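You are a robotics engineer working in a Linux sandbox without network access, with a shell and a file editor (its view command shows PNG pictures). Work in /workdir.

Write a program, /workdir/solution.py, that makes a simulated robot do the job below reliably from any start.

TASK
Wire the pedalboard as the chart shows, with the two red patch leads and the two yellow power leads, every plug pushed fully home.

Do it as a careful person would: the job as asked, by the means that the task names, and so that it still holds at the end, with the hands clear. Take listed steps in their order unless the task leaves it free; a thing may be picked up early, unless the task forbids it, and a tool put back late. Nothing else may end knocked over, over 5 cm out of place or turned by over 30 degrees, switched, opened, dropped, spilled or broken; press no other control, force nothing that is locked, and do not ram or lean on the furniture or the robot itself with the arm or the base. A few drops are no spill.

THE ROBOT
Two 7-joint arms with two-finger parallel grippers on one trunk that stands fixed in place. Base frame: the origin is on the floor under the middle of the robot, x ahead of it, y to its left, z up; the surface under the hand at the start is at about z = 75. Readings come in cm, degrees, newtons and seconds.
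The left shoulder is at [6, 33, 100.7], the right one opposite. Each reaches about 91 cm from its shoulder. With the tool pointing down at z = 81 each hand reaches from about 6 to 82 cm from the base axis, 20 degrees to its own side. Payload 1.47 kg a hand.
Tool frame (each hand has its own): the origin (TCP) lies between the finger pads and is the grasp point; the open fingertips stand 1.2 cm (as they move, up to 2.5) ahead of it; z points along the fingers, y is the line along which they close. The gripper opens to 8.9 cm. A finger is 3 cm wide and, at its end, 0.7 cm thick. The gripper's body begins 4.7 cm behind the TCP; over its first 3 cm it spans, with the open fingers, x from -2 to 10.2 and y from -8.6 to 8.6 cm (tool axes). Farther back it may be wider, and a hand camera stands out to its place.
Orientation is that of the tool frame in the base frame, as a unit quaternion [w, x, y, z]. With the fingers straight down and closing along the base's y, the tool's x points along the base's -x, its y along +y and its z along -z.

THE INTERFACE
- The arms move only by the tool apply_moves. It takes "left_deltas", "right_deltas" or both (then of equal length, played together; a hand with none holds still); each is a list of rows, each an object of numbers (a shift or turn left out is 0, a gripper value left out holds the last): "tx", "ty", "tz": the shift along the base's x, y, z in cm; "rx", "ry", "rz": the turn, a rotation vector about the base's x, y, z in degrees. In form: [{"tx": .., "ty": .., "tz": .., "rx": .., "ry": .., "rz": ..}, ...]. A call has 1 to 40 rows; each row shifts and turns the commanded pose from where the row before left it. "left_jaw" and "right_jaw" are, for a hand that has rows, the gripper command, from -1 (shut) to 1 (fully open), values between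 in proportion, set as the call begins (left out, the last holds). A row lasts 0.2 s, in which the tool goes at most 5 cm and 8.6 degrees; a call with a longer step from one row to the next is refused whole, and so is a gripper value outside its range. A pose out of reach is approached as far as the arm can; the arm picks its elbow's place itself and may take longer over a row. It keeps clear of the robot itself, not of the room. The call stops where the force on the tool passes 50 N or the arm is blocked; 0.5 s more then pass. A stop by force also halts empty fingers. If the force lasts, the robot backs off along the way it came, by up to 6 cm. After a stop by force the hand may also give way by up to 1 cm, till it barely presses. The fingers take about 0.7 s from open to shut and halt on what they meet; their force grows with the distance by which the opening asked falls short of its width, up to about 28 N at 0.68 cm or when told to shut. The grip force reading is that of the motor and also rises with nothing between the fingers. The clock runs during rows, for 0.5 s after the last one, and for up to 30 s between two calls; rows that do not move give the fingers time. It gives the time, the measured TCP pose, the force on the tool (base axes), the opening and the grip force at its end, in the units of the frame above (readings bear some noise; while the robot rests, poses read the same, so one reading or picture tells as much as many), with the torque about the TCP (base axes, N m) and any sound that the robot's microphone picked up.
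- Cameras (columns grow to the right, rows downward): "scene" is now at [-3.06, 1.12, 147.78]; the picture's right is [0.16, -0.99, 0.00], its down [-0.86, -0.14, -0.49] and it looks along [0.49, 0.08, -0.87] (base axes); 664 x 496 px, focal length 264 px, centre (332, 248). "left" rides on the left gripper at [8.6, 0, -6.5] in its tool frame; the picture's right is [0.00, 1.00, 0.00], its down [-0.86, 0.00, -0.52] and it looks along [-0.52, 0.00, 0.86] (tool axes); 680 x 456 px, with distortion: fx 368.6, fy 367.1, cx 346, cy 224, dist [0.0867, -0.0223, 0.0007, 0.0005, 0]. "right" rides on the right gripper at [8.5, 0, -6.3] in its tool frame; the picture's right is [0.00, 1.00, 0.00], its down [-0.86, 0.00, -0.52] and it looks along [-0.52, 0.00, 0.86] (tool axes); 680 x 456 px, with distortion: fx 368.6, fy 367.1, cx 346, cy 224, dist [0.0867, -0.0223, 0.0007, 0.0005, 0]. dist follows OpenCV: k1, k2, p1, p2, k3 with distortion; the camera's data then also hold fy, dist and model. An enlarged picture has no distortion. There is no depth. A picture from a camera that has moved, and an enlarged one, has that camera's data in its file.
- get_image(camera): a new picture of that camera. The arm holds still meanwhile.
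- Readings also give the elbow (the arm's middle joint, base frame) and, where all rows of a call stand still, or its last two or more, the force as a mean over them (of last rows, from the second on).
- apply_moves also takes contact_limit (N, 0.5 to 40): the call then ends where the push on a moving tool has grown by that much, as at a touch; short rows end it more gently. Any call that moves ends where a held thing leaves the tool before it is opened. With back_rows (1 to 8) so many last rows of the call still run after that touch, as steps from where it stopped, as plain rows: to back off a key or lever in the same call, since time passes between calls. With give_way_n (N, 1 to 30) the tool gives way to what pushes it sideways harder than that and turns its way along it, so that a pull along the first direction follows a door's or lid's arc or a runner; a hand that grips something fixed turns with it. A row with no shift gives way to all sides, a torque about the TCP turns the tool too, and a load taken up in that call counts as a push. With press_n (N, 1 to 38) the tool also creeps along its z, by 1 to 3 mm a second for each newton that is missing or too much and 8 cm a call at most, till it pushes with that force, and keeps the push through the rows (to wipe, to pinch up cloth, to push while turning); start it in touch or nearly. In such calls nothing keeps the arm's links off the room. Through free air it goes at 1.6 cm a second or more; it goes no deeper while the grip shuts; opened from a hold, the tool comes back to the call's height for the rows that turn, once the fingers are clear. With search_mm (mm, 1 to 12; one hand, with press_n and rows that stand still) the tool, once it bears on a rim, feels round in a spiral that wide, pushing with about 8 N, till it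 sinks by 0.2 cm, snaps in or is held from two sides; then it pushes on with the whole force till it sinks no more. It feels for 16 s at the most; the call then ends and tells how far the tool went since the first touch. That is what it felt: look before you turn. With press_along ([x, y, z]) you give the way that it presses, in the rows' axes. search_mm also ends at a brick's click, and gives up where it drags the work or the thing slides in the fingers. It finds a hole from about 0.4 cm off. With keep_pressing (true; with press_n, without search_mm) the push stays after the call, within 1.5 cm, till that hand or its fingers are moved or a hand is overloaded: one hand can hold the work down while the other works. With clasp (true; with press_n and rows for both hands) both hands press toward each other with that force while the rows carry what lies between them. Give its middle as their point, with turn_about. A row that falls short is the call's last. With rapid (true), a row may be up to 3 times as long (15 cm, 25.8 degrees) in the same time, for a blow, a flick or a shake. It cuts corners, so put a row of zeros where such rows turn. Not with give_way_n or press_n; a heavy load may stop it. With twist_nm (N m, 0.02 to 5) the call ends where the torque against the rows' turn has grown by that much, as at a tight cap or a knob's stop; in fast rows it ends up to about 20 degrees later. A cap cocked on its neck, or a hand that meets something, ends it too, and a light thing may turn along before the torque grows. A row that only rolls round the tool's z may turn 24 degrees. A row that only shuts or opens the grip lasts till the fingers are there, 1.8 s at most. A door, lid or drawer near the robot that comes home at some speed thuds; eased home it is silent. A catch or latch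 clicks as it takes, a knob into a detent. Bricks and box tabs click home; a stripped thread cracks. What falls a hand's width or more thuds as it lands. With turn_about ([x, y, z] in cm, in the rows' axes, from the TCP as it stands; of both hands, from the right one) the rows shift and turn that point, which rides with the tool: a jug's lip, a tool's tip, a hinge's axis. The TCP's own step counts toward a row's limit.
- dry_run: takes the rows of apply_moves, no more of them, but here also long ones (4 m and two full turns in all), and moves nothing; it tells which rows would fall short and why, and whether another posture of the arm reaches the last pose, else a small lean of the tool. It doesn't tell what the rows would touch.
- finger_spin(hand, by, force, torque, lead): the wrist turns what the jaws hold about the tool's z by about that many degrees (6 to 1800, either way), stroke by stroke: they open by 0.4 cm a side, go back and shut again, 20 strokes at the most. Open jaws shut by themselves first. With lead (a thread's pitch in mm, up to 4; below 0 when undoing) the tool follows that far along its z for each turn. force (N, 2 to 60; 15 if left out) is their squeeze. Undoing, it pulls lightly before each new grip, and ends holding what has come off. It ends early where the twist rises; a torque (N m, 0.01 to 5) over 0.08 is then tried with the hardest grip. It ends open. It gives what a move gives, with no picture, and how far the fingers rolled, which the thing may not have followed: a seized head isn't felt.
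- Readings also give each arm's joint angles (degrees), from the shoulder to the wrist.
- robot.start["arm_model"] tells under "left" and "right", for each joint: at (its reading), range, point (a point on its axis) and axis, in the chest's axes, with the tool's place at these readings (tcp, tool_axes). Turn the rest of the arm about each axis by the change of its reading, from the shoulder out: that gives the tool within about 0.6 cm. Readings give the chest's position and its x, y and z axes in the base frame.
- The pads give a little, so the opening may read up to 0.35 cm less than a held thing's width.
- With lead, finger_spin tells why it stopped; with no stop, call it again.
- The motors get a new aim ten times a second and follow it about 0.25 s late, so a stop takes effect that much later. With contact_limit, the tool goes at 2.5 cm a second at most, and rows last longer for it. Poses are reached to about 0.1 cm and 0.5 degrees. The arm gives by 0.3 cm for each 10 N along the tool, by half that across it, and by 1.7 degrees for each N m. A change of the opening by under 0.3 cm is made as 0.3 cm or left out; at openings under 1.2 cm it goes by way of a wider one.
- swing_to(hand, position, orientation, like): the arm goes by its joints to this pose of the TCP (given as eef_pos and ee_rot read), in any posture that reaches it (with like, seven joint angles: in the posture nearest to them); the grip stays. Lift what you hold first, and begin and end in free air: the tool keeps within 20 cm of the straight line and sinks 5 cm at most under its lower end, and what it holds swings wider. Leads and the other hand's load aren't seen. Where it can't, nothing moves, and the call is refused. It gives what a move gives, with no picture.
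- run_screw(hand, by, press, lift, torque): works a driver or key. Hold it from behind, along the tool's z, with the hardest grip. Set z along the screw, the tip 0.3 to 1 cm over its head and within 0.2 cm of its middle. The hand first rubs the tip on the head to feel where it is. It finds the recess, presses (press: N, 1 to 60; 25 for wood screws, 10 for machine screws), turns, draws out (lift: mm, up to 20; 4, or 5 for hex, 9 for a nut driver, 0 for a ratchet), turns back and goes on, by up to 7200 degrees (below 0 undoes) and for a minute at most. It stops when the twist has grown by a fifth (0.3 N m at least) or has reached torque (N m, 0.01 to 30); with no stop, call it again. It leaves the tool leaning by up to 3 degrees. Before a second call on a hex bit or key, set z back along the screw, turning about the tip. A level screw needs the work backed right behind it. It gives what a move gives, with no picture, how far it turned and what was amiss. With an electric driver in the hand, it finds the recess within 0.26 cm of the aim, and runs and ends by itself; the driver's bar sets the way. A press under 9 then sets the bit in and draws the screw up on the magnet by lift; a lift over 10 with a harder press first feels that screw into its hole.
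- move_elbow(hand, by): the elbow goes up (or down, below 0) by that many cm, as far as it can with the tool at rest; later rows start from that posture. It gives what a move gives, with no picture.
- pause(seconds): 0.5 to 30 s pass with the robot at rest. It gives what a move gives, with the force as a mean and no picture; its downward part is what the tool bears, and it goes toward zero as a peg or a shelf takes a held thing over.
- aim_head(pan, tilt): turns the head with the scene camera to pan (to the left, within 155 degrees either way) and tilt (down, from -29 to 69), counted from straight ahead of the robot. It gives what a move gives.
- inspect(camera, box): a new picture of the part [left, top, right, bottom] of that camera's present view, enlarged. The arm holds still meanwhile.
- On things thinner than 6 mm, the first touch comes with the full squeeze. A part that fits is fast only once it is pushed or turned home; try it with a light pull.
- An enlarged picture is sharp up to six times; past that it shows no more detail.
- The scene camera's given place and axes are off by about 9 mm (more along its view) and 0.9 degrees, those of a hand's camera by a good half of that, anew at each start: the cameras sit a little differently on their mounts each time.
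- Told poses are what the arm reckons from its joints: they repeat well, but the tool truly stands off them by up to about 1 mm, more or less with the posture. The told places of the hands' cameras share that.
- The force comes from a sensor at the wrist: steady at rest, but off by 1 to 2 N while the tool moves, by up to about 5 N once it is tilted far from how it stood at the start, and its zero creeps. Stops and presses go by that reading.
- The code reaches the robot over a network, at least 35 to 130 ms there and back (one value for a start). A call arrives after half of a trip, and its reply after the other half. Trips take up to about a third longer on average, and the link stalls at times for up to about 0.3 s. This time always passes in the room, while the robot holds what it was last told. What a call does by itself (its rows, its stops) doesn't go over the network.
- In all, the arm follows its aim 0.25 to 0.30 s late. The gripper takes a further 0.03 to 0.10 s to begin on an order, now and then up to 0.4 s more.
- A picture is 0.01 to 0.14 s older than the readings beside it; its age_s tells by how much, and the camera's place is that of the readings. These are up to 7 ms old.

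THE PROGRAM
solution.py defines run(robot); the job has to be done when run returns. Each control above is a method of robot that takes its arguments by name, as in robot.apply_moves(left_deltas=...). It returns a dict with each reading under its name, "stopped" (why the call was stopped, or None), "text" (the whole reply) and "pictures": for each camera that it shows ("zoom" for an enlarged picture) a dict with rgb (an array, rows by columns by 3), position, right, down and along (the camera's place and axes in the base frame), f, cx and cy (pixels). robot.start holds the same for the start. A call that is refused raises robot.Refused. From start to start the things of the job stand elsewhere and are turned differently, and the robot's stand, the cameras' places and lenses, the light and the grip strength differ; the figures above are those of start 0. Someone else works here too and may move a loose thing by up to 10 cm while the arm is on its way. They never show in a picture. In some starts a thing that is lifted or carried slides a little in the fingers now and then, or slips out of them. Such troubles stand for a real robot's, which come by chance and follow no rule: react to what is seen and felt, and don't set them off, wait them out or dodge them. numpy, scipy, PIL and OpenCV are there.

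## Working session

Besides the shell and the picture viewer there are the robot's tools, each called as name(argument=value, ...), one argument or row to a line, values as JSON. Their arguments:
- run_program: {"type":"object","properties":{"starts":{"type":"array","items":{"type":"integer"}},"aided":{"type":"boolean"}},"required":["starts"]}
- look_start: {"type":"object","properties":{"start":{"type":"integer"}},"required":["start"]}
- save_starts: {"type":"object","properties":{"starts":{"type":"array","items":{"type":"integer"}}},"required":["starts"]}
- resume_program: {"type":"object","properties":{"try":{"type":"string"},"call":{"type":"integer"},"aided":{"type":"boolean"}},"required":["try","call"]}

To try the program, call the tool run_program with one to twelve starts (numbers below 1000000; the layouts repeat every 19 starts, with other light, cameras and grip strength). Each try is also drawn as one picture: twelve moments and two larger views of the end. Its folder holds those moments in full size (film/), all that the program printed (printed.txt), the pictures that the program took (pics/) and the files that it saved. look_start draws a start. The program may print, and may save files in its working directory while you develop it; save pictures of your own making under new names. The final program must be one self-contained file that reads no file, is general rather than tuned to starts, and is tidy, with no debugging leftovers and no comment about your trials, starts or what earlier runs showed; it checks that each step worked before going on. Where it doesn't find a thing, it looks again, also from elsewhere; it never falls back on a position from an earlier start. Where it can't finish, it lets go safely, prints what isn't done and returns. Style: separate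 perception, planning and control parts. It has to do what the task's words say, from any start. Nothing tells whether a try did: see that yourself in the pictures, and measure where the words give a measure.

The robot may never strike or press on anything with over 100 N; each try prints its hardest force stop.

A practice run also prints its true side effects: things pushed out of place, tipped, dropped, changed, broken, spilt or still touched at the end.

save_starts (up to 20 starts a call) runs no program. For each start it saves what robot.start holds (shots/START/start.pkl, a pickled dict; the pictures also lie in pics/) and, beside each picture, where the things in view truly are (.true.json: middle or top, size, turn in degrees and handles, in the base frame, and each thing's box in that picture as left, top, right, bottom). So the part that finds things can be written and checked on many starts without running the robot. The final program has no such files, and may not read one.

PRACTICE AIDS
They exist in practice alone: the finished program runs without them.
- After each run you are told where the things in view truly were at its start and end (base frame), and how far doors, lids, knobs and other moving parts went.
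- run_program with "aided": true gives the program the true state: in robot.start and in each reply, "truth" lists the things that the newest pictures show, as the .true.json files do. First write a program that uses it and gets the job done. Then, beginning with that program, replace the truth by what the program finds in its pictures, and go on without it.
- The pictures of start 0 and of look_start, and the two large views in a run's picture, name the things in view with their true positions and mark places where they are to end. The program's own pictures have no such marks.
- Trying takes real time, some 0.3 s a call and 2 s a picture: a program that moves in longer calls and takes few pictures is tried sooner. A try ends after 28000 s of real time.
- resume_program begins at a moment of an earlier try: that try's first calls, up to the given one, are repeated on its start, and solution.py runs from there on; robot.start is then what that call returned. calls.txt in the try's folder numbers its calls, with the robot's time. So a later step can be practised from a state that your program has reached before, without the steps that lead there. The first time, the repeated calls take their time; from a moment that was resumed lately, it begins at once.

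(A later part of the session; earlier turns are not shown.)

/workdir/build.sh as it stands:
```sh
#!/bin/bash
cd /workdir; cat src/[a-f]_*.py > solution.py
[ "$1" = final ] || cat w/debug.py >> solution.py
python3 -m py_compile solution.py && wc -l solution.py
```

```bash
cd /workdir && ls runs/043_start306/pics/*.png | tail -n 28; cat w/tile.py; cat w/debug.py
```

```text
runs/043_start306/pics/173_zoom.png
runs/043_start306/pics/201_zoom.png
runs/043_start306/pics/202_zoom.png
runs/043_start306/pics/203_zoom.png
runs/043_start306/pics/208_right.png
runs/043_start306/pics/216_zoom.png
runs/043_start306/pics/247_zoom.png
runs/043_start306/pics/248_zoom.png
runs/043_start306/pics/249_zoom.png
runs/043_start306/pics/253_left.png
runs/043_start306/pics/266_right.png
runs/043_start306/pics/267_zoom.png
runs/043_start306/pics/269_right.png
runs/043_start306/pics/270_zoom.png
runs/043_start306/pics/277_zoom.png
runs/043_start306/pics/299_zoom.png
runs/043_start306/pics/317_zoom.png
runs/043_start306/pics/318_zoom.png
runs/043_start306/pics/319_zoom.png
runs/043_start306/pics/320_zoom.png
runs/043_start306/pics/322_zoom.png
runs/043_start306/pics/323_zoom.png
runs/043_start306/pics/324_zoom.png
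runs/043_start306/pics/325_zoom.png
runs/043_start306/pics/326_zoom.png
runs/043_start306/pics/327_zoom.png
runs/043_start306/pics/328_zoom.png
runs/043_start306/pics/329_zoom.png
import sys, cv2, numpy as np
# usage: tile.py out cols scale files...
out,cols,sc=sys.argv[1],int(sys.argv[2]),float(sys.argv[3])
ims=[]
for f in sys.argv[4:]:
    im=cv2.imread(f)
    im=cv2.resize(im,None,fx=sc,fy=sc,interpolation=cv2.INTER_AREA if sc<1 else cv2.INTER_CUBIC)
    cv2.putText(im,'/'.join(f.split('/')[-3::2]),(3,12),0,0.4,(0,255,255),1)
    ims.append(im)
H=max(i.shape[0] for i in ims);W=max(i.shape[1] for i in ims)
rows=(len(ims)+cols-1)//cols
o=np.zeros((rows*H,cols*W,3),np.uint8)
for k,i in enumerate(ims): o[k//cols*H:k//cols*H+i.shape[0],k%cols*W:k%cols*W+i.shape[1]]=i
cv2.imwrite(out,o)


# ---------------- practice-only logging ----------------
import pickle as _pk, time as _time
np.set_printoptions(precision=2, suppress=True, linewidth=220)
_log = open("log.txt", "w"); _S = {"n": 0, "h": 0, "t0": _time.time()}
def L(*a): print(*a, file=_log, flush=True)
def _enc(p):
    p = dict(p); p["rgb"] = cv2.imencode(".png", p["rgb"])[1]; return p
def _wrap(owner, name, after=None, before=None):
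    f = getattr(owner, name) if owner else globals()[name]
    def g(*a, **k):
        if before: before(*a, **k)
        r = f(*a, **k)
        if after: after(r, *a, **k)
        return r
    setattr(owner, name, g) if owner else globals().__setitem__(name, g)
def _loc(p): return _S["job"].eyes.board.local(p)
def _pl(p): return p.socket or "(%.1f,%.1f,%d)" % (*_loc(p.neck)[:2], wrap(yaw_of(p.axis) - _S["job"].eyes.board.yaw))
def _survey(s, views, board, known, proud=None):
    _S["n"] += 1; _S["survey"] = s
    t = s.table; im = np.zeros(t.points.shape, np.float32); best = np.zeros(t.points.shape[:2])
    for v in views:
        m = v.margin(t.points); c = v.sample(t.points); c *= 95 / max(np.median(c[m > 0]), 60); im[m > best] = c[m > best]; best = np.maximum(best, m)
    im = np.ascontiguousarray(np.clip(im, 0, 255).astype(np.uint8)[:, ::-1])
    def px(P):
        c = t.cells(P); return np.stack([im.shape[1] - 1 - c[..., 1], c[..., 0]], -1).round().astype(np.int32)
    for k, l in enumerate(s.leads):
        col = [(0, 255, 255), (255, 255, 255), (0, 120, 255), (255, 0, 255), (0, 255, 0), (0, 0, 0)][k % 6]
        for q in px(l.cable)[::2]: cv2.circle(im, tuple(map(int, q)), 1, col, -1)
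        for p in l.plugs: cv2.line(im, tuple(map(int, px(p.neck))), tuple(map(int, px(p.tip))), col, 1)
    cv2.putText(im, "%d" % _S["n"], (5, 30), 0, 1, (255, 255, 255), 2)
    cv2.imwrite("sv%02d.jpg" % _S["n"], im[:, :, ::-1])
    _pk.dump(dict(pics=[_enc(v.picture) for v in views], mount=_S["job"].eyes.mounts[_S["cam"]], board=(board.x, board.y, board.table, board.yaw),
                  known=[[(p.kind.colour, p.neck, p.axis, p.socket) for p in l.plugs] for l in known], truth=_S.get("truth")), open("sv%02d.pkl" % _S["n"], "wb"))
    L("SURVEY" if _S["cam"] == "scene" else "HANDVIEW", _S["n"], "call", _S["calls"], "t", _S["job"].arms.reading["t"], "board %.2f %.2f %.2f" % (board.x, board.y, board.yaw), [l.kind.colour[0] + ":" + "-".join(map(_pl, l.plugs)) for l in s.leads],
      {k: v if v is None else round(float(v), 2) for k, v in s.proud.items()})
_wrap(None, "survey_table", _survey)
def _uv(p): return "(%.1f,%.1f)" % tuple(_loc(p)[:2])
def _gr(g): return (_pl(g.plug) if g.plug else "pinch" + _uv(g.pose.position)) + ("^" if 2.8 < g.pose.position[2] - _S["job"].eyes.board.table < 4 else "") + " %s %d/%.1f" % (g.hand, g.pose.yaw, g.opening) + (" AHEAD%.1f" % g.ahead if g.ahead else "")
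def _step(self, survey, st):
    two = st.sockets and len(st.sockets) == 2; b = survey.board
    L("STEP", st.grasp.lead.kind.colour[0], _gr(st.grasp), "->", "+".join(st.sockets.values()) if st.sockets else "TOW " + _uv(st.way[1].position),
      "HANG" + "LOW" * (len(st.way) > 4) + "BACK" * st.grasp.backward + " w%d" % winding(st.grasp.lead, st.grasp.plug) if two else "",
      "@" + _uv(st.spot) if st.spot is not None else "", "RESEAT" if not st.way else "", "c%.1f" % st.cost)
_wrap(Job, "carry_out", before=_step)
_hp = hanging_plug
def hanging_plug(views, place):
    t0 = _time.process_time(); r = _hp(views, place); _S["g"] = _S.get("g", 0) + 1
    T = [t for t in _S.get("truth") or [] if t["name"] == "power plug" and np.linalg.norm(place - t["centre"]) < 12]
    true = np.array(T[0]["centre"]) + 1.1 * UP if T else None
    L("  hang", _S["g"], r and r.neck - place, "err", r.at(1.1) - true + 1.1 * UP if r and T else None, "ax", r and r.axis[:2], "true", true - place if T else None, T and T[0].get("tilt"), "%.1fs" % (_time.process_time() - t0))
    _pk.dump(dict(pics=[_enc(v.picture) for v in views], mounts=_S["job"].eyes.mounts, hand=_S["catcher"], place=place, true=true), open("hang%02d.pkl" % _S["g"], "wb"))
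    return Plug(POWER, true, -UP) if T and FALLBACK and not (r and np.linalg.norm(r.neck - true) < 0.6) else r
FALLBACK = False
_wrap(Hands, "catch", lambda r, self, hand, place: L("  caught", self.holds(hand), self.arms.width(hand), *[self.arms.reading[h + "_joint angles"] for h in (hand, OTHER[hand])]), lambda self, hand, place: _S.__setitem__("catcher", hand))
def _inhand(pose, e, T):
    T = [t for t in T or [] if t["name"].endswith("plug")]
    if not T: return None, ""
    w = pose.place(e); c = (w.tip + w.tail) / 2; best = min(T, key=lambda t: np.linalg.norm(c - t["centre"]))
    return best, "truth-prior %s tilt %s yaw %.0f" % ((np.array(best["centre"]) - c) @ pose.axes, best.get("tilt"), wrap(best["yaw"] + 90 - yaw_of(w.axis)))
def _held(r, view, offset, pose, e):
    _S["h"] += 1; eyes = _S["job"].eyes; best, tr = _inhand(pose, r[0], _S.get("truth")); b = eyes.board; hand = _S["hand"]
    L("  held", _S["h"], "s %.2f dtip" % r[1], (r[0].tip - e.tip)[::2] * [np.sign(e.axis[0]), -1], "pitch %.1f" % np.degrees(np.arcsin(-r[0].axis[2])), "off", offset.round(), "w", eyes.arms.width(hand), tr)
    _pk.dump(dict(hand=hand, side=_enc(view.picture), mounts=eyes.mounts, offset=offset, board=(b.x, b.y, b.table, b.yaw),
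                  pose=(pose.position, pose.yaw, pose.tilt, pose.lean), e=(e.kind.colour, e.neck, e.axis), truth=best), open("held%02d.pkl" % _S["h"], "wb"))
_wrap(None, "held_plug", _held)
def _close(r, view, board, plug): L("  close", r and _pl(r))
_wrap(None, "close_look", _close)
_wrap(Hands, "plug_in", before=lambda self, hand, socket: _S.__setitem__("hand", hand))
def _pre_push(self, hand, socket): _S["push"] = (hand, self.held[hand], socket, self.arms.force(hand), [])
def _post_push(r, self, hand, socket):
    tr = _S.pop("push")[-1]
    L("  push", socket, r, socket in self.snapped, "n", len(tr), "peak %.1f" % max(x[3] for x in tr), "end(u,v,h)", np.array(tr[-1][:3]), "|", " ".join("%.2f:%.0f/%.0f" % (-x[0], x[3], x[4]) for x in tr if x[3] > 2 or x[4] > 2))
_wrap(Hands, "push_home", _post_push, _pre_push)
def _post_pull(r, self, hand, socket):
    L("  pull", " ".join("%.2f:%.0f/%.0f" % (-x[0], x[3], x[4]) for x in _S.pop("push")[-1]))
_wrap(Hands, "unplug", _post_pull, _pre_push)
_wrap(Arms, "park", lambda r, self, hand: L("    park", hand, self.reading[hand + "_elbow"], self.reading[hand + "_joint angles"]))
class _Spy:
    def __init__(s, r): s.r = r; s.start = r.start; s.Refused = r.Refused; _S["calls"] = 0
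    def __getattr__(s, name):
        def call(**k):
            _S["calls"] += 1
            try: r = getattr(s.r, name)(**k)
            except s.Refused as e: L("  REFUSED", name, str(e)[:200]); raise
            if name == "swing_to": L("  swing", k["hand"])
            if r.get("truth") and r.get("pictures"): _S["truth"] = r["truth"]
            extra = [l for l in r["text"].split("\n") if not l.startswith(("t:", "left", "right", "chest", "head"))]
            if name == "dry_run":
                if "every row" not in r["text"]: L("  dry:", r["text"][:200].replace("\n", " "))
            elif name == "apply_moves":
                if extra and extra != ["heard: snap"]: L("  [%d]" % _S["calls"], extra)
                if "push" in _S:
                    hand, held, socket, f0, tr = _S["push"]; a = _S["job"].arms; a.reading = r; b = _S["job"].eyes.board
                    f = a.force(hand) - f0; tip = b.local(a.pose(hand).place(held).tip) - b.local(b.socket(socket)); pu = -f @ b.inward
                    tr.append((*tip, pu, np.linalg.norm(f + pu * b.inward)))
            return r
        return call
_wrap(Hands, "hang", before=lambda self, hand, place: np.linalg.norm(self.arms.pose(hand).position - hanging_pose(self.eyes.board, hand, self.held[hand]).position) > 0.5 and L("  REHANG", hand, [self.arms.width(h) for h in HANDS]))
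_wrap(Hands, "sticks", lambda r, *a: L("  STICKS", r))
_wrap(Job, "put_down", before=lambda self, s, l, w, which: which and L("  PUTDOWN", which, [self.arms.width(h) for h in which]))
_wrap(Hands, "let_go", before=lambda *a: ("push" in _S and L("  trace", " ".join("%.2f:%.0f/%.0f" % (-x[0], x[3], x[4]) for x in _S.pop("push")[-1]))))
_wrap(Job, "__init__", lambda r, self, robot: _S.__setitem__("job", self))
_wrap(Trouble, "__init__", before=lambda self, *a: L("  TROUBLE", _S["calls"], *a))
_wrap(Eyes, "calibrate", lambda r, self, *a: (L("CAL table %.2f" % self.board.table, *self.mounts.values()), _pk.dump(self.mounts, open("mounts.pkl", "wb"))))
_wrap(Eyes, "glance", before=lambda self, camera, *a: _S.__setitem__("cam", camera))
_wrap(Eyes, "survey", before=lambda self, known: _S.__setitem__("cam", "scene"))
_run = run
def run(robot):
    _run(_Spy(robot)); L("END real %.0f s" % (_time.time() - _S["t0"]))
```

```bash
cd /workdir && P=runs/043_start306/pics; python3 w/tile.py w/t.png 3 0.7 $P/247_zoom.png $P/253_left.png $P/266_right.png $P/267_zoom.png $P/317_zoom.png $P/319_zoom.png; python3 -c "
import cv2
im=cv2.imread('/workdir/runs/043_start306/pics/327_zoom.png');print(im.shape);cv2.imwrite('/workdir/w/t2.png',cv2.resize(im,None,fx=1.6,fy=1.6,interpolation=cv2.INTER_CUBIC))"
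```

```text
(496, 664, 3)
```

View /workdir/w/t.png

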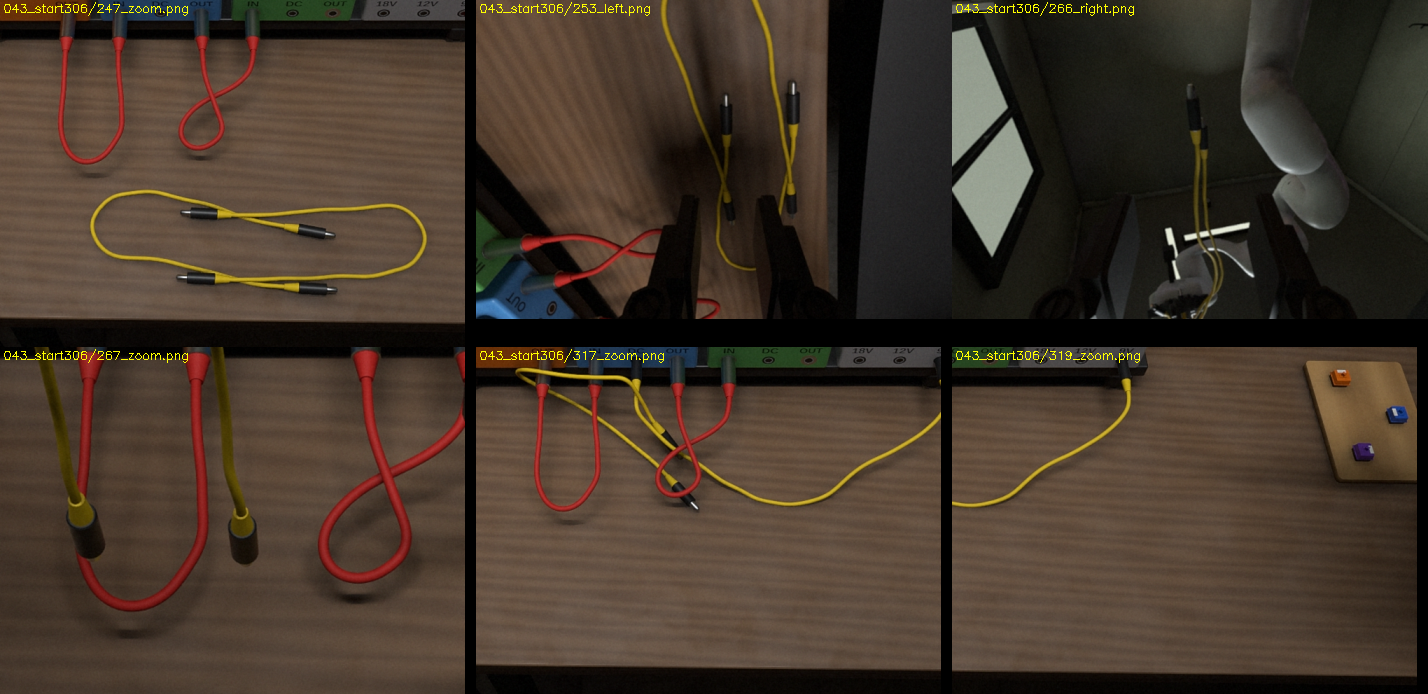

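View /workdir/w/t2.png

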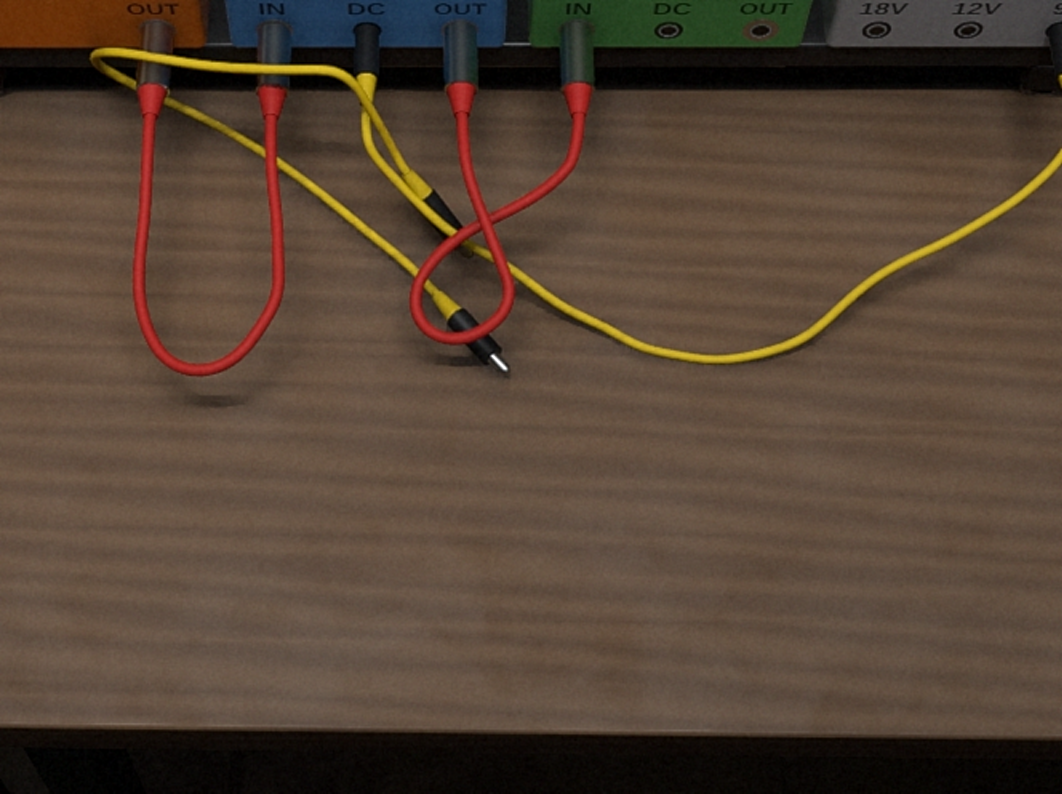

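```bash
cd /workdir && cp solution.py w/final_043.py && python3 w/tile.py w/t.png 2 1.0 runs/043_start305/film/11_*.png runs/043_start298/film/11_*.png && for s in 305 298; do ls runs/043_start$s/pics/*zoom.png | tail -n 3 | head -n 1; done > w/l.txt && python3 w/tile.py w/t2.png 2 1.0 $(cat w/l.txt) && ./build.sh
```

```text
2291 solution.py
```

View /workdir/w/t2.png

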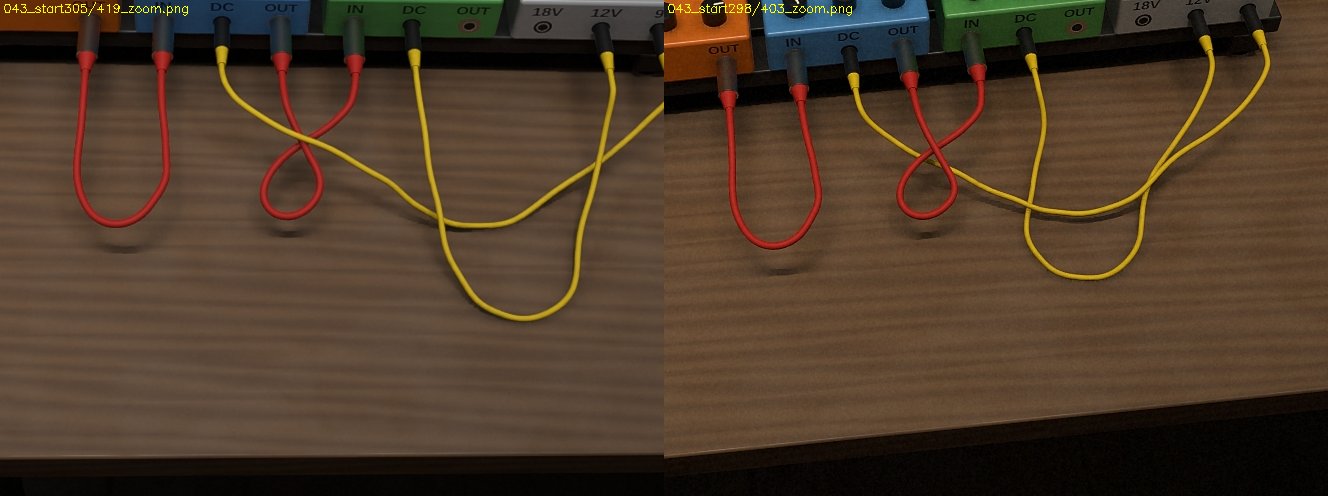

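run_program(
  starts=[306,325,344,363,382,401],
  aided=true,
)

```text
start 306: the program ran to its end; ended at 879 s after 419 calls; force stops 0; side effects: none; picture: runs/044_start306/film.png
truly, at the start (base frame, cm): red patch lead middle [41.2, 9.7, 75.4]; jack plug middle [42.3, 0.1, 75.7], turned 169.0 degrees; jack plug middle [36.4, 1.3, 75.7], turned 169.0 degrees; red patch lead middle [42.3, -23.0, 75.4]; jack plug middle [36.8, -15.0, 75.7], turned 16.0 degrees; jack plug middle [42.6, -13.4, 75.7], turned 16.0 degrees; yellow power lead middle [27.5, 1.1, 75.2]; power plug middle [28.6, -10.3, 75.5], turned 177.0 degrees; power plug middle [22.6, -10.0, 75.5], turned 177.0 degrees; yellow power lead middle [26.9, -12.3, 75.3]; power plug middle [23.4, -0.8, 75.5], turned -2.0 degrees; power plug middle [29.4, -1.0, 75.5], turned -2.0 degrees; pedalboard middle [53.7, -2.6, 79.7], turned -89.0 degrees; wiring chart middle [75.8, 2.8, 88.3], turned -98.0 degrees
truly, at the end (base frame, cm): red patch lead middle [37.6, 9.3, 79.5]; jack plug middle [46.6, 12.0, 80.4], turned -89.0 degrees; jack plug middle [46.8, 7.2, 80.4], turned -89.0 degrees; red patch lead middle [38.9, -1.7, 78.9]; jack plug middle [47.1, -5.1, 80.4], turned -89.0 degrees; jack plug middle [46.9, -0.4, 80.4], turned -88.0 degrees; yellow power lead middle [36.2, -14.4, 77.3]; power plug middle [46.4, -9.0, 80.4], turned -89.0 degrees; power plug middle [46.7, -21.4, 80.4], turned -89.0 degrees; yellow power lead middle [38.9, -11.3, 77.9]; power plug middle [46.2, 3.4, 80.4], turned -88.0 degrees; power plug middle [46.7, -25.2, 80.4], turned -89.0 degrees; purple key switch middle [40.7, -47.8, 76.5], turned -180.0 degrees; blue key switch middle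 [44.9, -52.2, 76.5], turned 0.0 degrees; switch rack middle [44.9, -50.0, 75.5], turned -90.0 degrees; orange key switch middle [49.1, -47.8, 76.5], turned -90.0 degrees

start 325: the program ran to its end; ended at 759 s after 347 calls; force stops 0; side effects: none; picture: runs/044_start325/film.png
truly, at the start (base frame, cm): red patch lead middle [41.2, 9.7, 75.4]; jack plug middle [42.3, 0.1, 75.7], turned 169.0 degrees; jack plug middle [36.4, 1.3, 75.7], turned 169.0 degrees; red patch lead middle [42.3, -23.0, 75.4]; jack plug middle [36.8, -15.0, 75.7], turned 16.0 degrees; jack plug middle [42.6, -13.4, 75.7], turned 16.0 degrees; yellow power lead middle [27.5, 1.1, 75.2]; power plug middle [28.6, -10.3, 75.5], turned 177.0 degrees; power plug middle [22.6, -10.0, 75.5], turned 177.0 degrees; yellow power lead middle [26.9, -12.3, 75.3]; power plug middle [23.4, -0.8, 75.5], turned -2.0 degrees; power plug middle [29.4, -1.0, 75.5], turned -2.0 degrees; pedalboard middle [53.7, -2.7, 79.7], turned -89.0 degrees; wiring chart middle [75.8, 2.8, 88.3], turned -98.0 degrees
truly, at the end (base frame, cm): red patch lead middle [37.6, 9.3, 79.5]; jack plug middle [46.7, 12.0, 80.4], turned -89.0 degrees; jack plug middle [46.8, 7.2, 80.4], turned -89.0 degrees; red patch lead middle [38.8, -1.7, 79.1]; jack plug middle [47.1, -5.2, 80.4], turned -89.0 degrees; jack plug middle [46.9, -0.4, 80.4], turned -88.0 degrees; yellow power lead middle [39.0, -11.0, 77.4]; power plug middle [46.2, 3.4, 80.4], turned -88.0 degrees; power plug middle [46.8, -25.2, 80.4], turned -89.0 degrees; yellow power lead middle [36.2, -15.6, 77.3]; power plug middle [46.4, -9.0, 80.4], turned -89.0 degrees; power plug middle [46.7, -21.4, 80.4], turned -88.0 degrees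; purple key switch middle [40.7, -47.8, 76.5], turned -180.0 degrees; blue key switch middle [44.9, -52.2, 76.5], turned 0.0 degrees; switch rack middle [44.9, -50.0, 75.5], turned -90.0 degrees; orange key switch middle [49.1, -47.8, 76.5], turned -90.0 degrees

start 344: the program ran to its end; ended at 643 s after 329 calls; force stops 0; side effects: pedal power b on the floor; pedal power a on the floor; picture: runs/044_start344/film.png
truly, at the start (base frame, cm): red patch lead middle [41.2, 9.7, 75.4]; jack plug middle [42.3, 0.1, 75.7], turned 169.0 degrees; jack plug middle [36.4, 1.3, 75.7], turned 169.0 degrees; red patch lead middle [42.3, -23.0, 75.4]; jack plug middle [36.8, -15.0, 75.7], turned 16.0 degrees; jack plug middle [42.6, -13.4, 75.7], turned 16.0 degrees; yellow power lead middle [27.5, 1.1, 75.2]; power plug middle [28.6, -10.3, 75.5], turned 177.0 degrees; power plug middle [22.6, -10.0, 75.5], turned 177.0 degrees; yellow power lead middle [26.9, -12.3, 75.3]; power plug middle [23.4, -0.8, 75.5], turned -2.0 degrees; power plug middle [29.4, -1.0, 75.5], turned -2.0 degrees; pedalboard middle [53.7, -2.6, 79.7], turned -89.0 degrees; wiring chart middle [75.8, 2.8, 88.3], turned -98.0 degrees
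truly, at the end (base frame, cm): red patch lead middle [37.6, 9.3, 79.5]; jack plug middle [46.7, 12.0, 80.4], turned -89.0 degrees; jack plug middle [46.8, 7.2, 80.4], turned -89.0 degrees; red patch lead middle [38.8, -1.7, 79.2]; jack plug middle [47.1, -5.1, 80.4], turned -89.0 degrees; jack plug middle [47.0, -0.4, 80.4], turned -88.0 degrees; yellow power lead middle [11.9, -13.7, 7.5]; power plug middle [21.2, -3.2, 5.1], turned -44.0 degrees; power plug middle [19.8, -22.9, 1.2], turned -135.0 degrees; yellow power lead middle [6.3, -19.3, 4.3]; power plug middle [17.3, -28.8, 0.7], turned 63.0 degrees; power plug middle [14.6, -7.9, 5.1], turned 134.0 degrees; purple key switch middle [40.7, -47.8, 76.5], turned -180.0 degrees; blue key switch middle [44.9, -52.2, 76.5], turned 0.0 degrees; switch rack middle [44.9, -50.0, 75.5], turned -90.0 degrees; orange key switch middle [49.1, -47.8, 76.5], turned -90.0 degrees
Not done: no lead joins chorus DC and supply 9V
Not done: no lead joins delay DC and supply 12V

start 363: the program ran to its end; ended at 938 s after 440 calls; force stops 0; side effects: none; picture: runs/044_start363/film.png
truly, at the start (base frame, cm): red patch lead middle [41.2, 9.7, 75.4]; jack plug middle [42.3, 0.1, 75.7], turned 169.0 degrees; jack plug middle [36.4, 1.3, 75.7], turned 169.0 degrees; red patch lead middle [42.3, -23.0, 75.4]; jack plug middle [36.8, -15.0, 75.7], turned 16.0 degrees; jack plug middle [42.6, -13.4, 75.7], turned 16.0 degrees; yellow power lead middle [27.5, 1.1, 75.2]; power plug middle [28.6, -10.3, 75.5], turned 177.0 degrees; power plug middle [22.6, -10.0, 75.5], turned 177.0 degrees; yellow power lead middle [26.9, -12.3, 75.3]; power plug middle [23.4, -0.8, 75.5], turned -2.0 degrees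; power plug middle [29.4, -1.0, 75.5], turned -2.0 degrees; pedalboard middle [53.7, -2.6, 79.7], turned -89.0 degrees; purple key switch middle [40.7, -47.8, 76.5], turned -180.0 degrees; orange key switch middle [49.1, -47.8, 76.5], turned -90.0 degrees; switch rack middle [44.9, -50.0, 75.5], turned -90.0 degrees
truly, at the end (base frame, cm): red patch lead middle [37.6, 9.3, 79.5]; jack plug middle [46.7, 12.0, 80.4], turned -89.0 degrees; jack plug middle [46.8, 7.2, 80.4], turned -89.0 degrees; red patch lead middle [38.9, -1.6, 79.0]; jack plug middle [47.1, -5.2, 80.4], turned -89.0 degrees; jack plug middle [47.0, -0.4, 80.4], turned -88.0 degrees; yellow power lead middle [36.1, -14.3, 77.5]; power plug middle [46.4, -9.0, 80.4], turned -89.0 degrees; power plug middle [46.6, -21.4, 80.4], turned -89.0 degrees; yellow power lead middle [38.9, -11.3, 77.9]; power plug middle [46.1, 3.4, 80.4], turned -88.0 degrees; power plug middle [46.8, -25.2, 80.4], turned -89.0 degrees; purple key switch middle [40.7, -47.8, 76.5], turned -180.0 degrees; blue key switch middle [44.9, -52.2, 76.5], turned 0.0 degrees; switch rack middle [44.9, -50.0, 75.5], turned -90.0 degrees; orange key switch middle [49.1, -47.8, 76.5], turned -90.0 degrees

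start 382: the program ran to its end; ended at 739 s after 346 calls; force stops 0; side effects: none; picture: runs/044_start382/film.png
truly, at the start (base frame, cm): red patch lead middle [41.2, 9.7, 75.4]; jack plug middle [42.3, 0.1, 75.7], turned 169.0 degrees; jack plug middle [36.4, 1.3, 75.7], turned 169.0 degrees; red patch lead middle [42.3, -23.0, 75.4]; jack plug middle [36.8, -15.0, 75.7], turned 16.0 degrees; jack plug middle [42.6, -13.4, 75.7], turned 16.0 degrees; yellow power lead middle [27.5, 1.1, 75.2]; power plug middle [28.6, -10.3, 75.5], turned 177.0 degrees; power plug middle [22.6, -10.0, 75.5], turned 177.0 degrees; yellow power lead middle [26.9, -12.3, 75.3]; power plug middle [23.4, -0.8, 75.5], turned -2.0 degrees; power plug middle [29.4, -1.0, 75.5], turned -2.0 degrees; pedalboard middle [53.7, -2.6, 79.7], turned -89.0 degrees; purple key switch middle [40.7, -47.8, 76.5], turned -180.0 degrees; orange key switch middle [49.1, -47.8, 76.5], turned -90.0 degrees; wiring chart middle [75.8, 2.8, 88.3], turned -98.0 degrees
truly, at the end (base frame, cm): red patch lead middle [37.6, 9.3, 79.5]; jack plug middle [46.7, 12.0, 80.4], turned -89.0 degrees; jack plug middle [46.8, 7.2, 80.4], turned -89.0 degrees; red patch lead middle [38.8, -1.7, 79.2]; jack plug middle [47.1, -5.2, 80.4], turned -89.0 degrees; jack plug middle [46.9, -0.4, 80.4], turned -88.0 degrees; yellow power lead middle [39.0, -10.8, 77.3]; power plug middle [46.8, -25.2, 80.4], turned -89.0 degrees; yellow power lead middle [36.0, -15.6, 77.6]; power plug middle [46.4, -9.0, 80.4], turned -89.0 degrees; power plug middle [46.7, -21.4, 80.4], turned -88.0 degrees; purple key switch middle [40.7, -47.8, 76.5], turned -180.0 degrees; blue key switch middle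 [44.9, -52.2, 76.5], turned 0.0 degrees; switch rack middle [44.9, -50.0, 75.5], turned -90.0 degrees; orange key switch middle [49.1, -47.8, 76.5], turned -90.0 degrees; keypad case middle [45.9, -66.0, 76.7], turned -90.0 degrees

start 401: the program ran to its end; ended at 759 s after 346 calls; force stops 0; side effects: none; picture: runs/044_start401/film.png
truly, at the start (base frame, cm): red patch lead middle [41.2, 9.7, 75.4]; jack plug middle [42.3, 0.1, 75.7], turned 169.0 degrees; jack plug middle [36.4, 1.3, 75.7], turned 169.0 degrees; red patch lead middle [42.3, -23.0, 75.4]; jack plug middle [36.8, -15.0, 75.7], turned 16.0 degrees; jack plug middle [42.6, -13.4, 75.7], turned 16.0 degrees; yellow power lead middle [27.5, 1.1, 75.2]; power plug middle [28.6, -10.3, 75.5], turned 177.0 degrees; power plug middle [22.6, -10.0, 75.5], turned 177.0 degrees; yellow power lead middle [26.9, -12.3, 75.3]; power plug middle [23.4, -0.8, 75.5], turned -2.0 degrees; power plug middle [29.4, -1.0, 75.5], turned -2.0 degrees; pedalboard middle [53.7, -2.7, 79.7], turned -89.0 degrees
truly, at the end (base frame, cm): red patch lead middle [37.6, 9.3, 79.5]; jack plug middle [46.7, 12.0, 80.4], turned -89.0 degrees; jack plug middle [46.8, 7.2, 80.4], turned -89.0 degrees; red patch lead middle [38.8, -1.8, 79.1]; jack plug middle [47.1, -5.2, 80.4], turned -89.0 degrees; jack plug middle [46.9, -0.4, 80.4], turned -88.0 degrees; yellow power lead middle [39.0, -11.0, 77.4]; power plug middle [46.2, 3.4, 80.4], turned -88.0 degrees; power plug middle [46.8, -25.2, 80.4], turned -89.0 degrees; yellow power lead middle [36.2, -15.5, 77.2]; power plug middle [46.4, -9.0, 80.4], turned -90.0 degrees; power plug middle [46.6, -21.4, 80.4], turned -89.0 degrees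; purple key switch middle [40.7, -47.8, 76.5], turned -180.0 degrees; blue key switch middle [44.9, -52.2, 76.5], turned 0.0 degrees; switch rack middle [44.9, -50.0, 75.5], turned -90.0 degrees; orange key switch middle [49.1, -47.8, 76.5], turned -90.0 degrees
```

```bash
cd /workdir; for s in 306 325 344 363 382 401; do echo == $s; grep -E "^(STEP y|SURVEY|HANDVIEW|  TROUBLE|  PUTDOWN|  REHANG|  close|END)" runs/044_start$s/log.txt | sed -n '/STEP y/,$p' | sed -E "s/\{.*//; s/'r:[^']*',? ?//g; s/board [-0-9. ]+//" | cut -c1-190; done
```

```text
== 306
STEP y pinch(19.5,-5.9) left -56/1.4 -> TOW (13.7,-7.5)    c21.3
  TROUBLE 221 stopped in row 14 (left hand): the force on the tool changed by as much as was asked; the commanded pose now lies on the row's line, as far along as the tool got
SURVEY 7 call 232 t 451.8 ['y:(23.5,-4.3,-75)-(24.6,-5.5,-85)', 'y:(22.7,-0.6,110)-(25.2,0.1,102)'] 
STEP y pinch(18.6,-7.8) left -55/1.4 -> TOW (15.7,-8.6)    c19.2
SURVEY 8 call 251 t 486.6 ['y:(23.1,-4.5,-84)-(24.6,-5.5,-85)', 'y:(25.2,-0.0,103)-(21.0,0.4,109)'] 
STEP y (25.2,-0.0,103) left 105/1.8 AHEAD6.0 -> delay DC+supply 12V HANG w-183 @(18.8,7.2)  c24.6
  close (25.2,-0.2,105)
  TROUBLE 260 the fingers shut to 0.0 cm
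SURVEY 9 call 268 t 524.3 ['y:(23.3,-2.8,110)-(20.9,-2.8,108)', 'y:(22.4,-7.3,-79)-(21.7,-5.3,-74)'] 
STEP y pinch(17.4,-9.7) left -54/1.4 -> TOW (14.5,-10.5)    c21.5
SURVEY 10 call 284 t 555.6 ['y:(23.2,-3.0,110)-(18.9,-4.0,124)', 'y:(22.3,-7.2,-81)-(21.3,-5.3,-79)'] 
STEP y (18.9,-4.0,124) right 125/1.8 -> chorus DC+supply 9V HANG w189 @(19.0,-0.8)  c16.9
  close (18.8,-4.2,121)
SURVEY 11 call 351 t 709.2 ['y:chorus DC-supply 9V', 'y:(19.5,-6.2,-54)-(18.3,-5.1,-66)'] 
STEP y (18.3,-5.1,-66) left -64/2.1 AHEAD-4.0 -> delay DC+supply 12V HANG w-193 @(18.8,7.2)  c5.9
  close (18.3,-4.8,-67)
SURVEY 12 call 419 t 879.2 ['y:chorus DC-supply 9V', 'y:delay DC-supply 12V'] 
END real 2122 s
== 325
STEP y (20.4,-5.7,-112) left -111/2.1 -> chorus DC+supply 9V HANG w-199 @(18.9,7.2)  c13.9
  close (20.3,-5.4,-111)
SURVEY 7 call 280 t 587.7 ['y:chorus DC-supply 9V', 'y:(17.1,2.6,67)-(14.9,1.6,78)'] 
STEP y (17.1,2.6,67) left 68/2.4 AHEAD-6.0 -> delay DC+supply 12V HANG w-184 @(18.9,7.2)  c3.2
  close (17.2,2.4,64)
SURVEY 8 call 347 t 758.7 ['y:chorus DC-supply 9V', 'y:delay DC-supply 12V'] 
END real 1323 s
== 344
STEP y pinch(21.3,-7.3) left -72/1.4 -> TOW (16.2,-10.4)    c23.5
SURVEY 7 call 232 t 464.8 ['y:(25.0,-5.7,-104)-(22.3,-5.4,-111)', 'y:(23.9,-0.5,89)-(22.0,-2.0,100)'] 
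STEP y pinch(19.9,-8.9) left -67/1.4 -> TOW (14.7,-12.0)    c24.1
  TROUBLE 238 stopped in row 14 (left hand): the force on the tool changed by as much as was asked; the commanded pose now lies on the row's line, as far along as the tool got
SURVEY 8 call 246 t 493.5 ['y:(24.8,-5.8,-103)-(22.9,-5.5,-109)', 'y:(22.4,-1.8,89)-(23.9,-0.8,88)'] 
STEP y pinch(20.5,-11.8) left -74/1.4 -> TOW (13.7,-16.0)    c29.2
SURVEY 9 call 263 t 529.8 ['y:(24.9,-5.8,-101)-(19.9,-6.8,-101)', 'y:(23.3,-5.7,99)-(21.2,-5.9,116)'] 
STEP y (21.2,-5.9,116) right 118/2.4 AHEAD-8.0 -> delay DC+supply 12V HANG w198 @(19.0,-0.9)  c20.8
  close (21.0,-6.0,110)
  TROUBLE 272 the fingers shut to 0.21 cm
SURVEY 10 call 280 t 565.2 [] 
HANDVIEW 11 call 284 t 570.5 [] 
HANDVIEW 12 call 289 t 579.4 [] 
SURVEY 13 call 293 t 584.4 [] 
HANDVIEW 14 call 297 t 589.7 [] 
HANDVIEW 15 call 302 t 598.5 [] 
SURVEY 16 call 306 t 603.7 [] 
HANDVIEW 17 call 310 t 609.0 [] 
HANDVIEW 18 call 315 t 618.1 [] 
SURVEY 19 call 319 t 623.3 [] 
HANDVIEW 20 call 323 t 628.8 [] 
HANDVIEW 21 call 328 t 637.6 [] 
END real 1733 s
== 363
STEP y pinch(21.1,-7.3) left -66/1.4 -> TOW (16.0,-10.4)    c24.6
SURVEY 7 call 234 t 468.0 ['y:(25.0,-5.7,-88)-(23.2,-5.3,-98)', 'y:(25.3,0.0,98)-(23.6,-1.2,103)'] 
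STEP y pinch(21.0,2.0) left -113/1.4 -> TOW (15.7,4.9)    c24.5
SURVEY 8 call 250 t 501.4 ['y:(23.0,-4.9,-95)-(21.2,-3.6,-102)', 'y:(22.7,1.5,95)-(21.1,0.5,97)'] 
STEP y pinch(18.8,-6.9) left -73/1.4 -> TOW (13.7,-10.1)    c27.0
SURVEY 9 call 268 t 537.2 ['y:(22.6,0.6,97)-(20.6,-0.8,104)', 'y:(22.8,-4.8,-93)-(20.4,-3.7,-111)'] 
STEP y pinch(17.3,-10.0) left -68/1.4 -> TOW (10.5,-14.1)    c31.2
SURVEY 10 call 284 t 571.8 ['y:(19.7,-2.2,111)-(16.0,-4.6,118)', 'y:(19.2,-5.3,-87)-(17.8,-4.8,-83)'] 
STEP y pinch(12.9,-9.6) left -55/1.4 -> TOW (10.9,-9.6)    c25.3
SURVEY 11 call 302 t 606.1 ['y:(15.2,-5.1,128)-(19.7,-2.3,110)', 'y:(19.1,-5.4,-87)-(17.8,-4.9,-81)'] 
STEP y (15.2,-5.1,128) right 129/1.8 -> chorus DC+supply 9V HANG w198 @(19.0,-0.7)  c26.5
  close (15.3,-4.9,124)
SURVEY 12 call 374 t 771.8 ['y:chorus DC-supply 9V', 'y:(18.7,-5.4,-82)-(17.5,-4.8,-89)'] 
STEP y (18.7,-5.4,-82) right -81/2.4 AHEAD-8.0 -> delay DC+supply 12V HANG w186 @(19.0,-0.7)  c7.9
  close (18.6,-5.2,-79)
SURVEY 13 call 440 t 937.9 ['y:chorus DC-supply 9V', 'y:delay DC-supply 12V'] 
END real 2329 s
== 382
STEP y (19.8,-5.9,-105) left -103/2.4 AHEAD4.0 -> chorus DC+supply 9V HANG w-190 @(18.8,7.2)  c17.2
  close (19.9,-5.7,-101)
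SURVEY 7 call 277 t 578.6 ['y:chorus DC-supply 9V', 'y:(24.2,1.5,91)-(21.3,1.2,104)'] 
STEP y (21.3,1.2,104) right 105/2.1 -> delay DC+supply 12V HANG w193 @(19.0,-0.8)  c2.7
  close (21.2,1.2,101)
SURVEY 8 call 346 t 738.9 ['y:chorus DC-supply 9V', 'y:delay DC-supply 12V'] 
END real 1317 s
== 401
STEP y (20.0,-5.8,-108) left -107/1.8 -> chorus DC+supply 9V HANG w-194 @(18.8,7.2)  c17.1
  close (20.0,-5.7,-106)
SURVEY 7 call 281 t 592.4 ['y:chorus DC-supply 9V', 'y:(16.0,2.9,52)-(14.5,1.5,66)'] 
STEP y (16.0,2.9,52) left 53/2.4 AHEAD-6.0 -> delay DC+supply 12V HANG w-192 @(18.8,7.2)  c3.2
  close (16.0,2.6,51)
SURVEY 8 call 346 t 758.5 ['y:chorus DC-supply 9V', 'y:delay DC-supply 12V'] 
END real 1425 s
```

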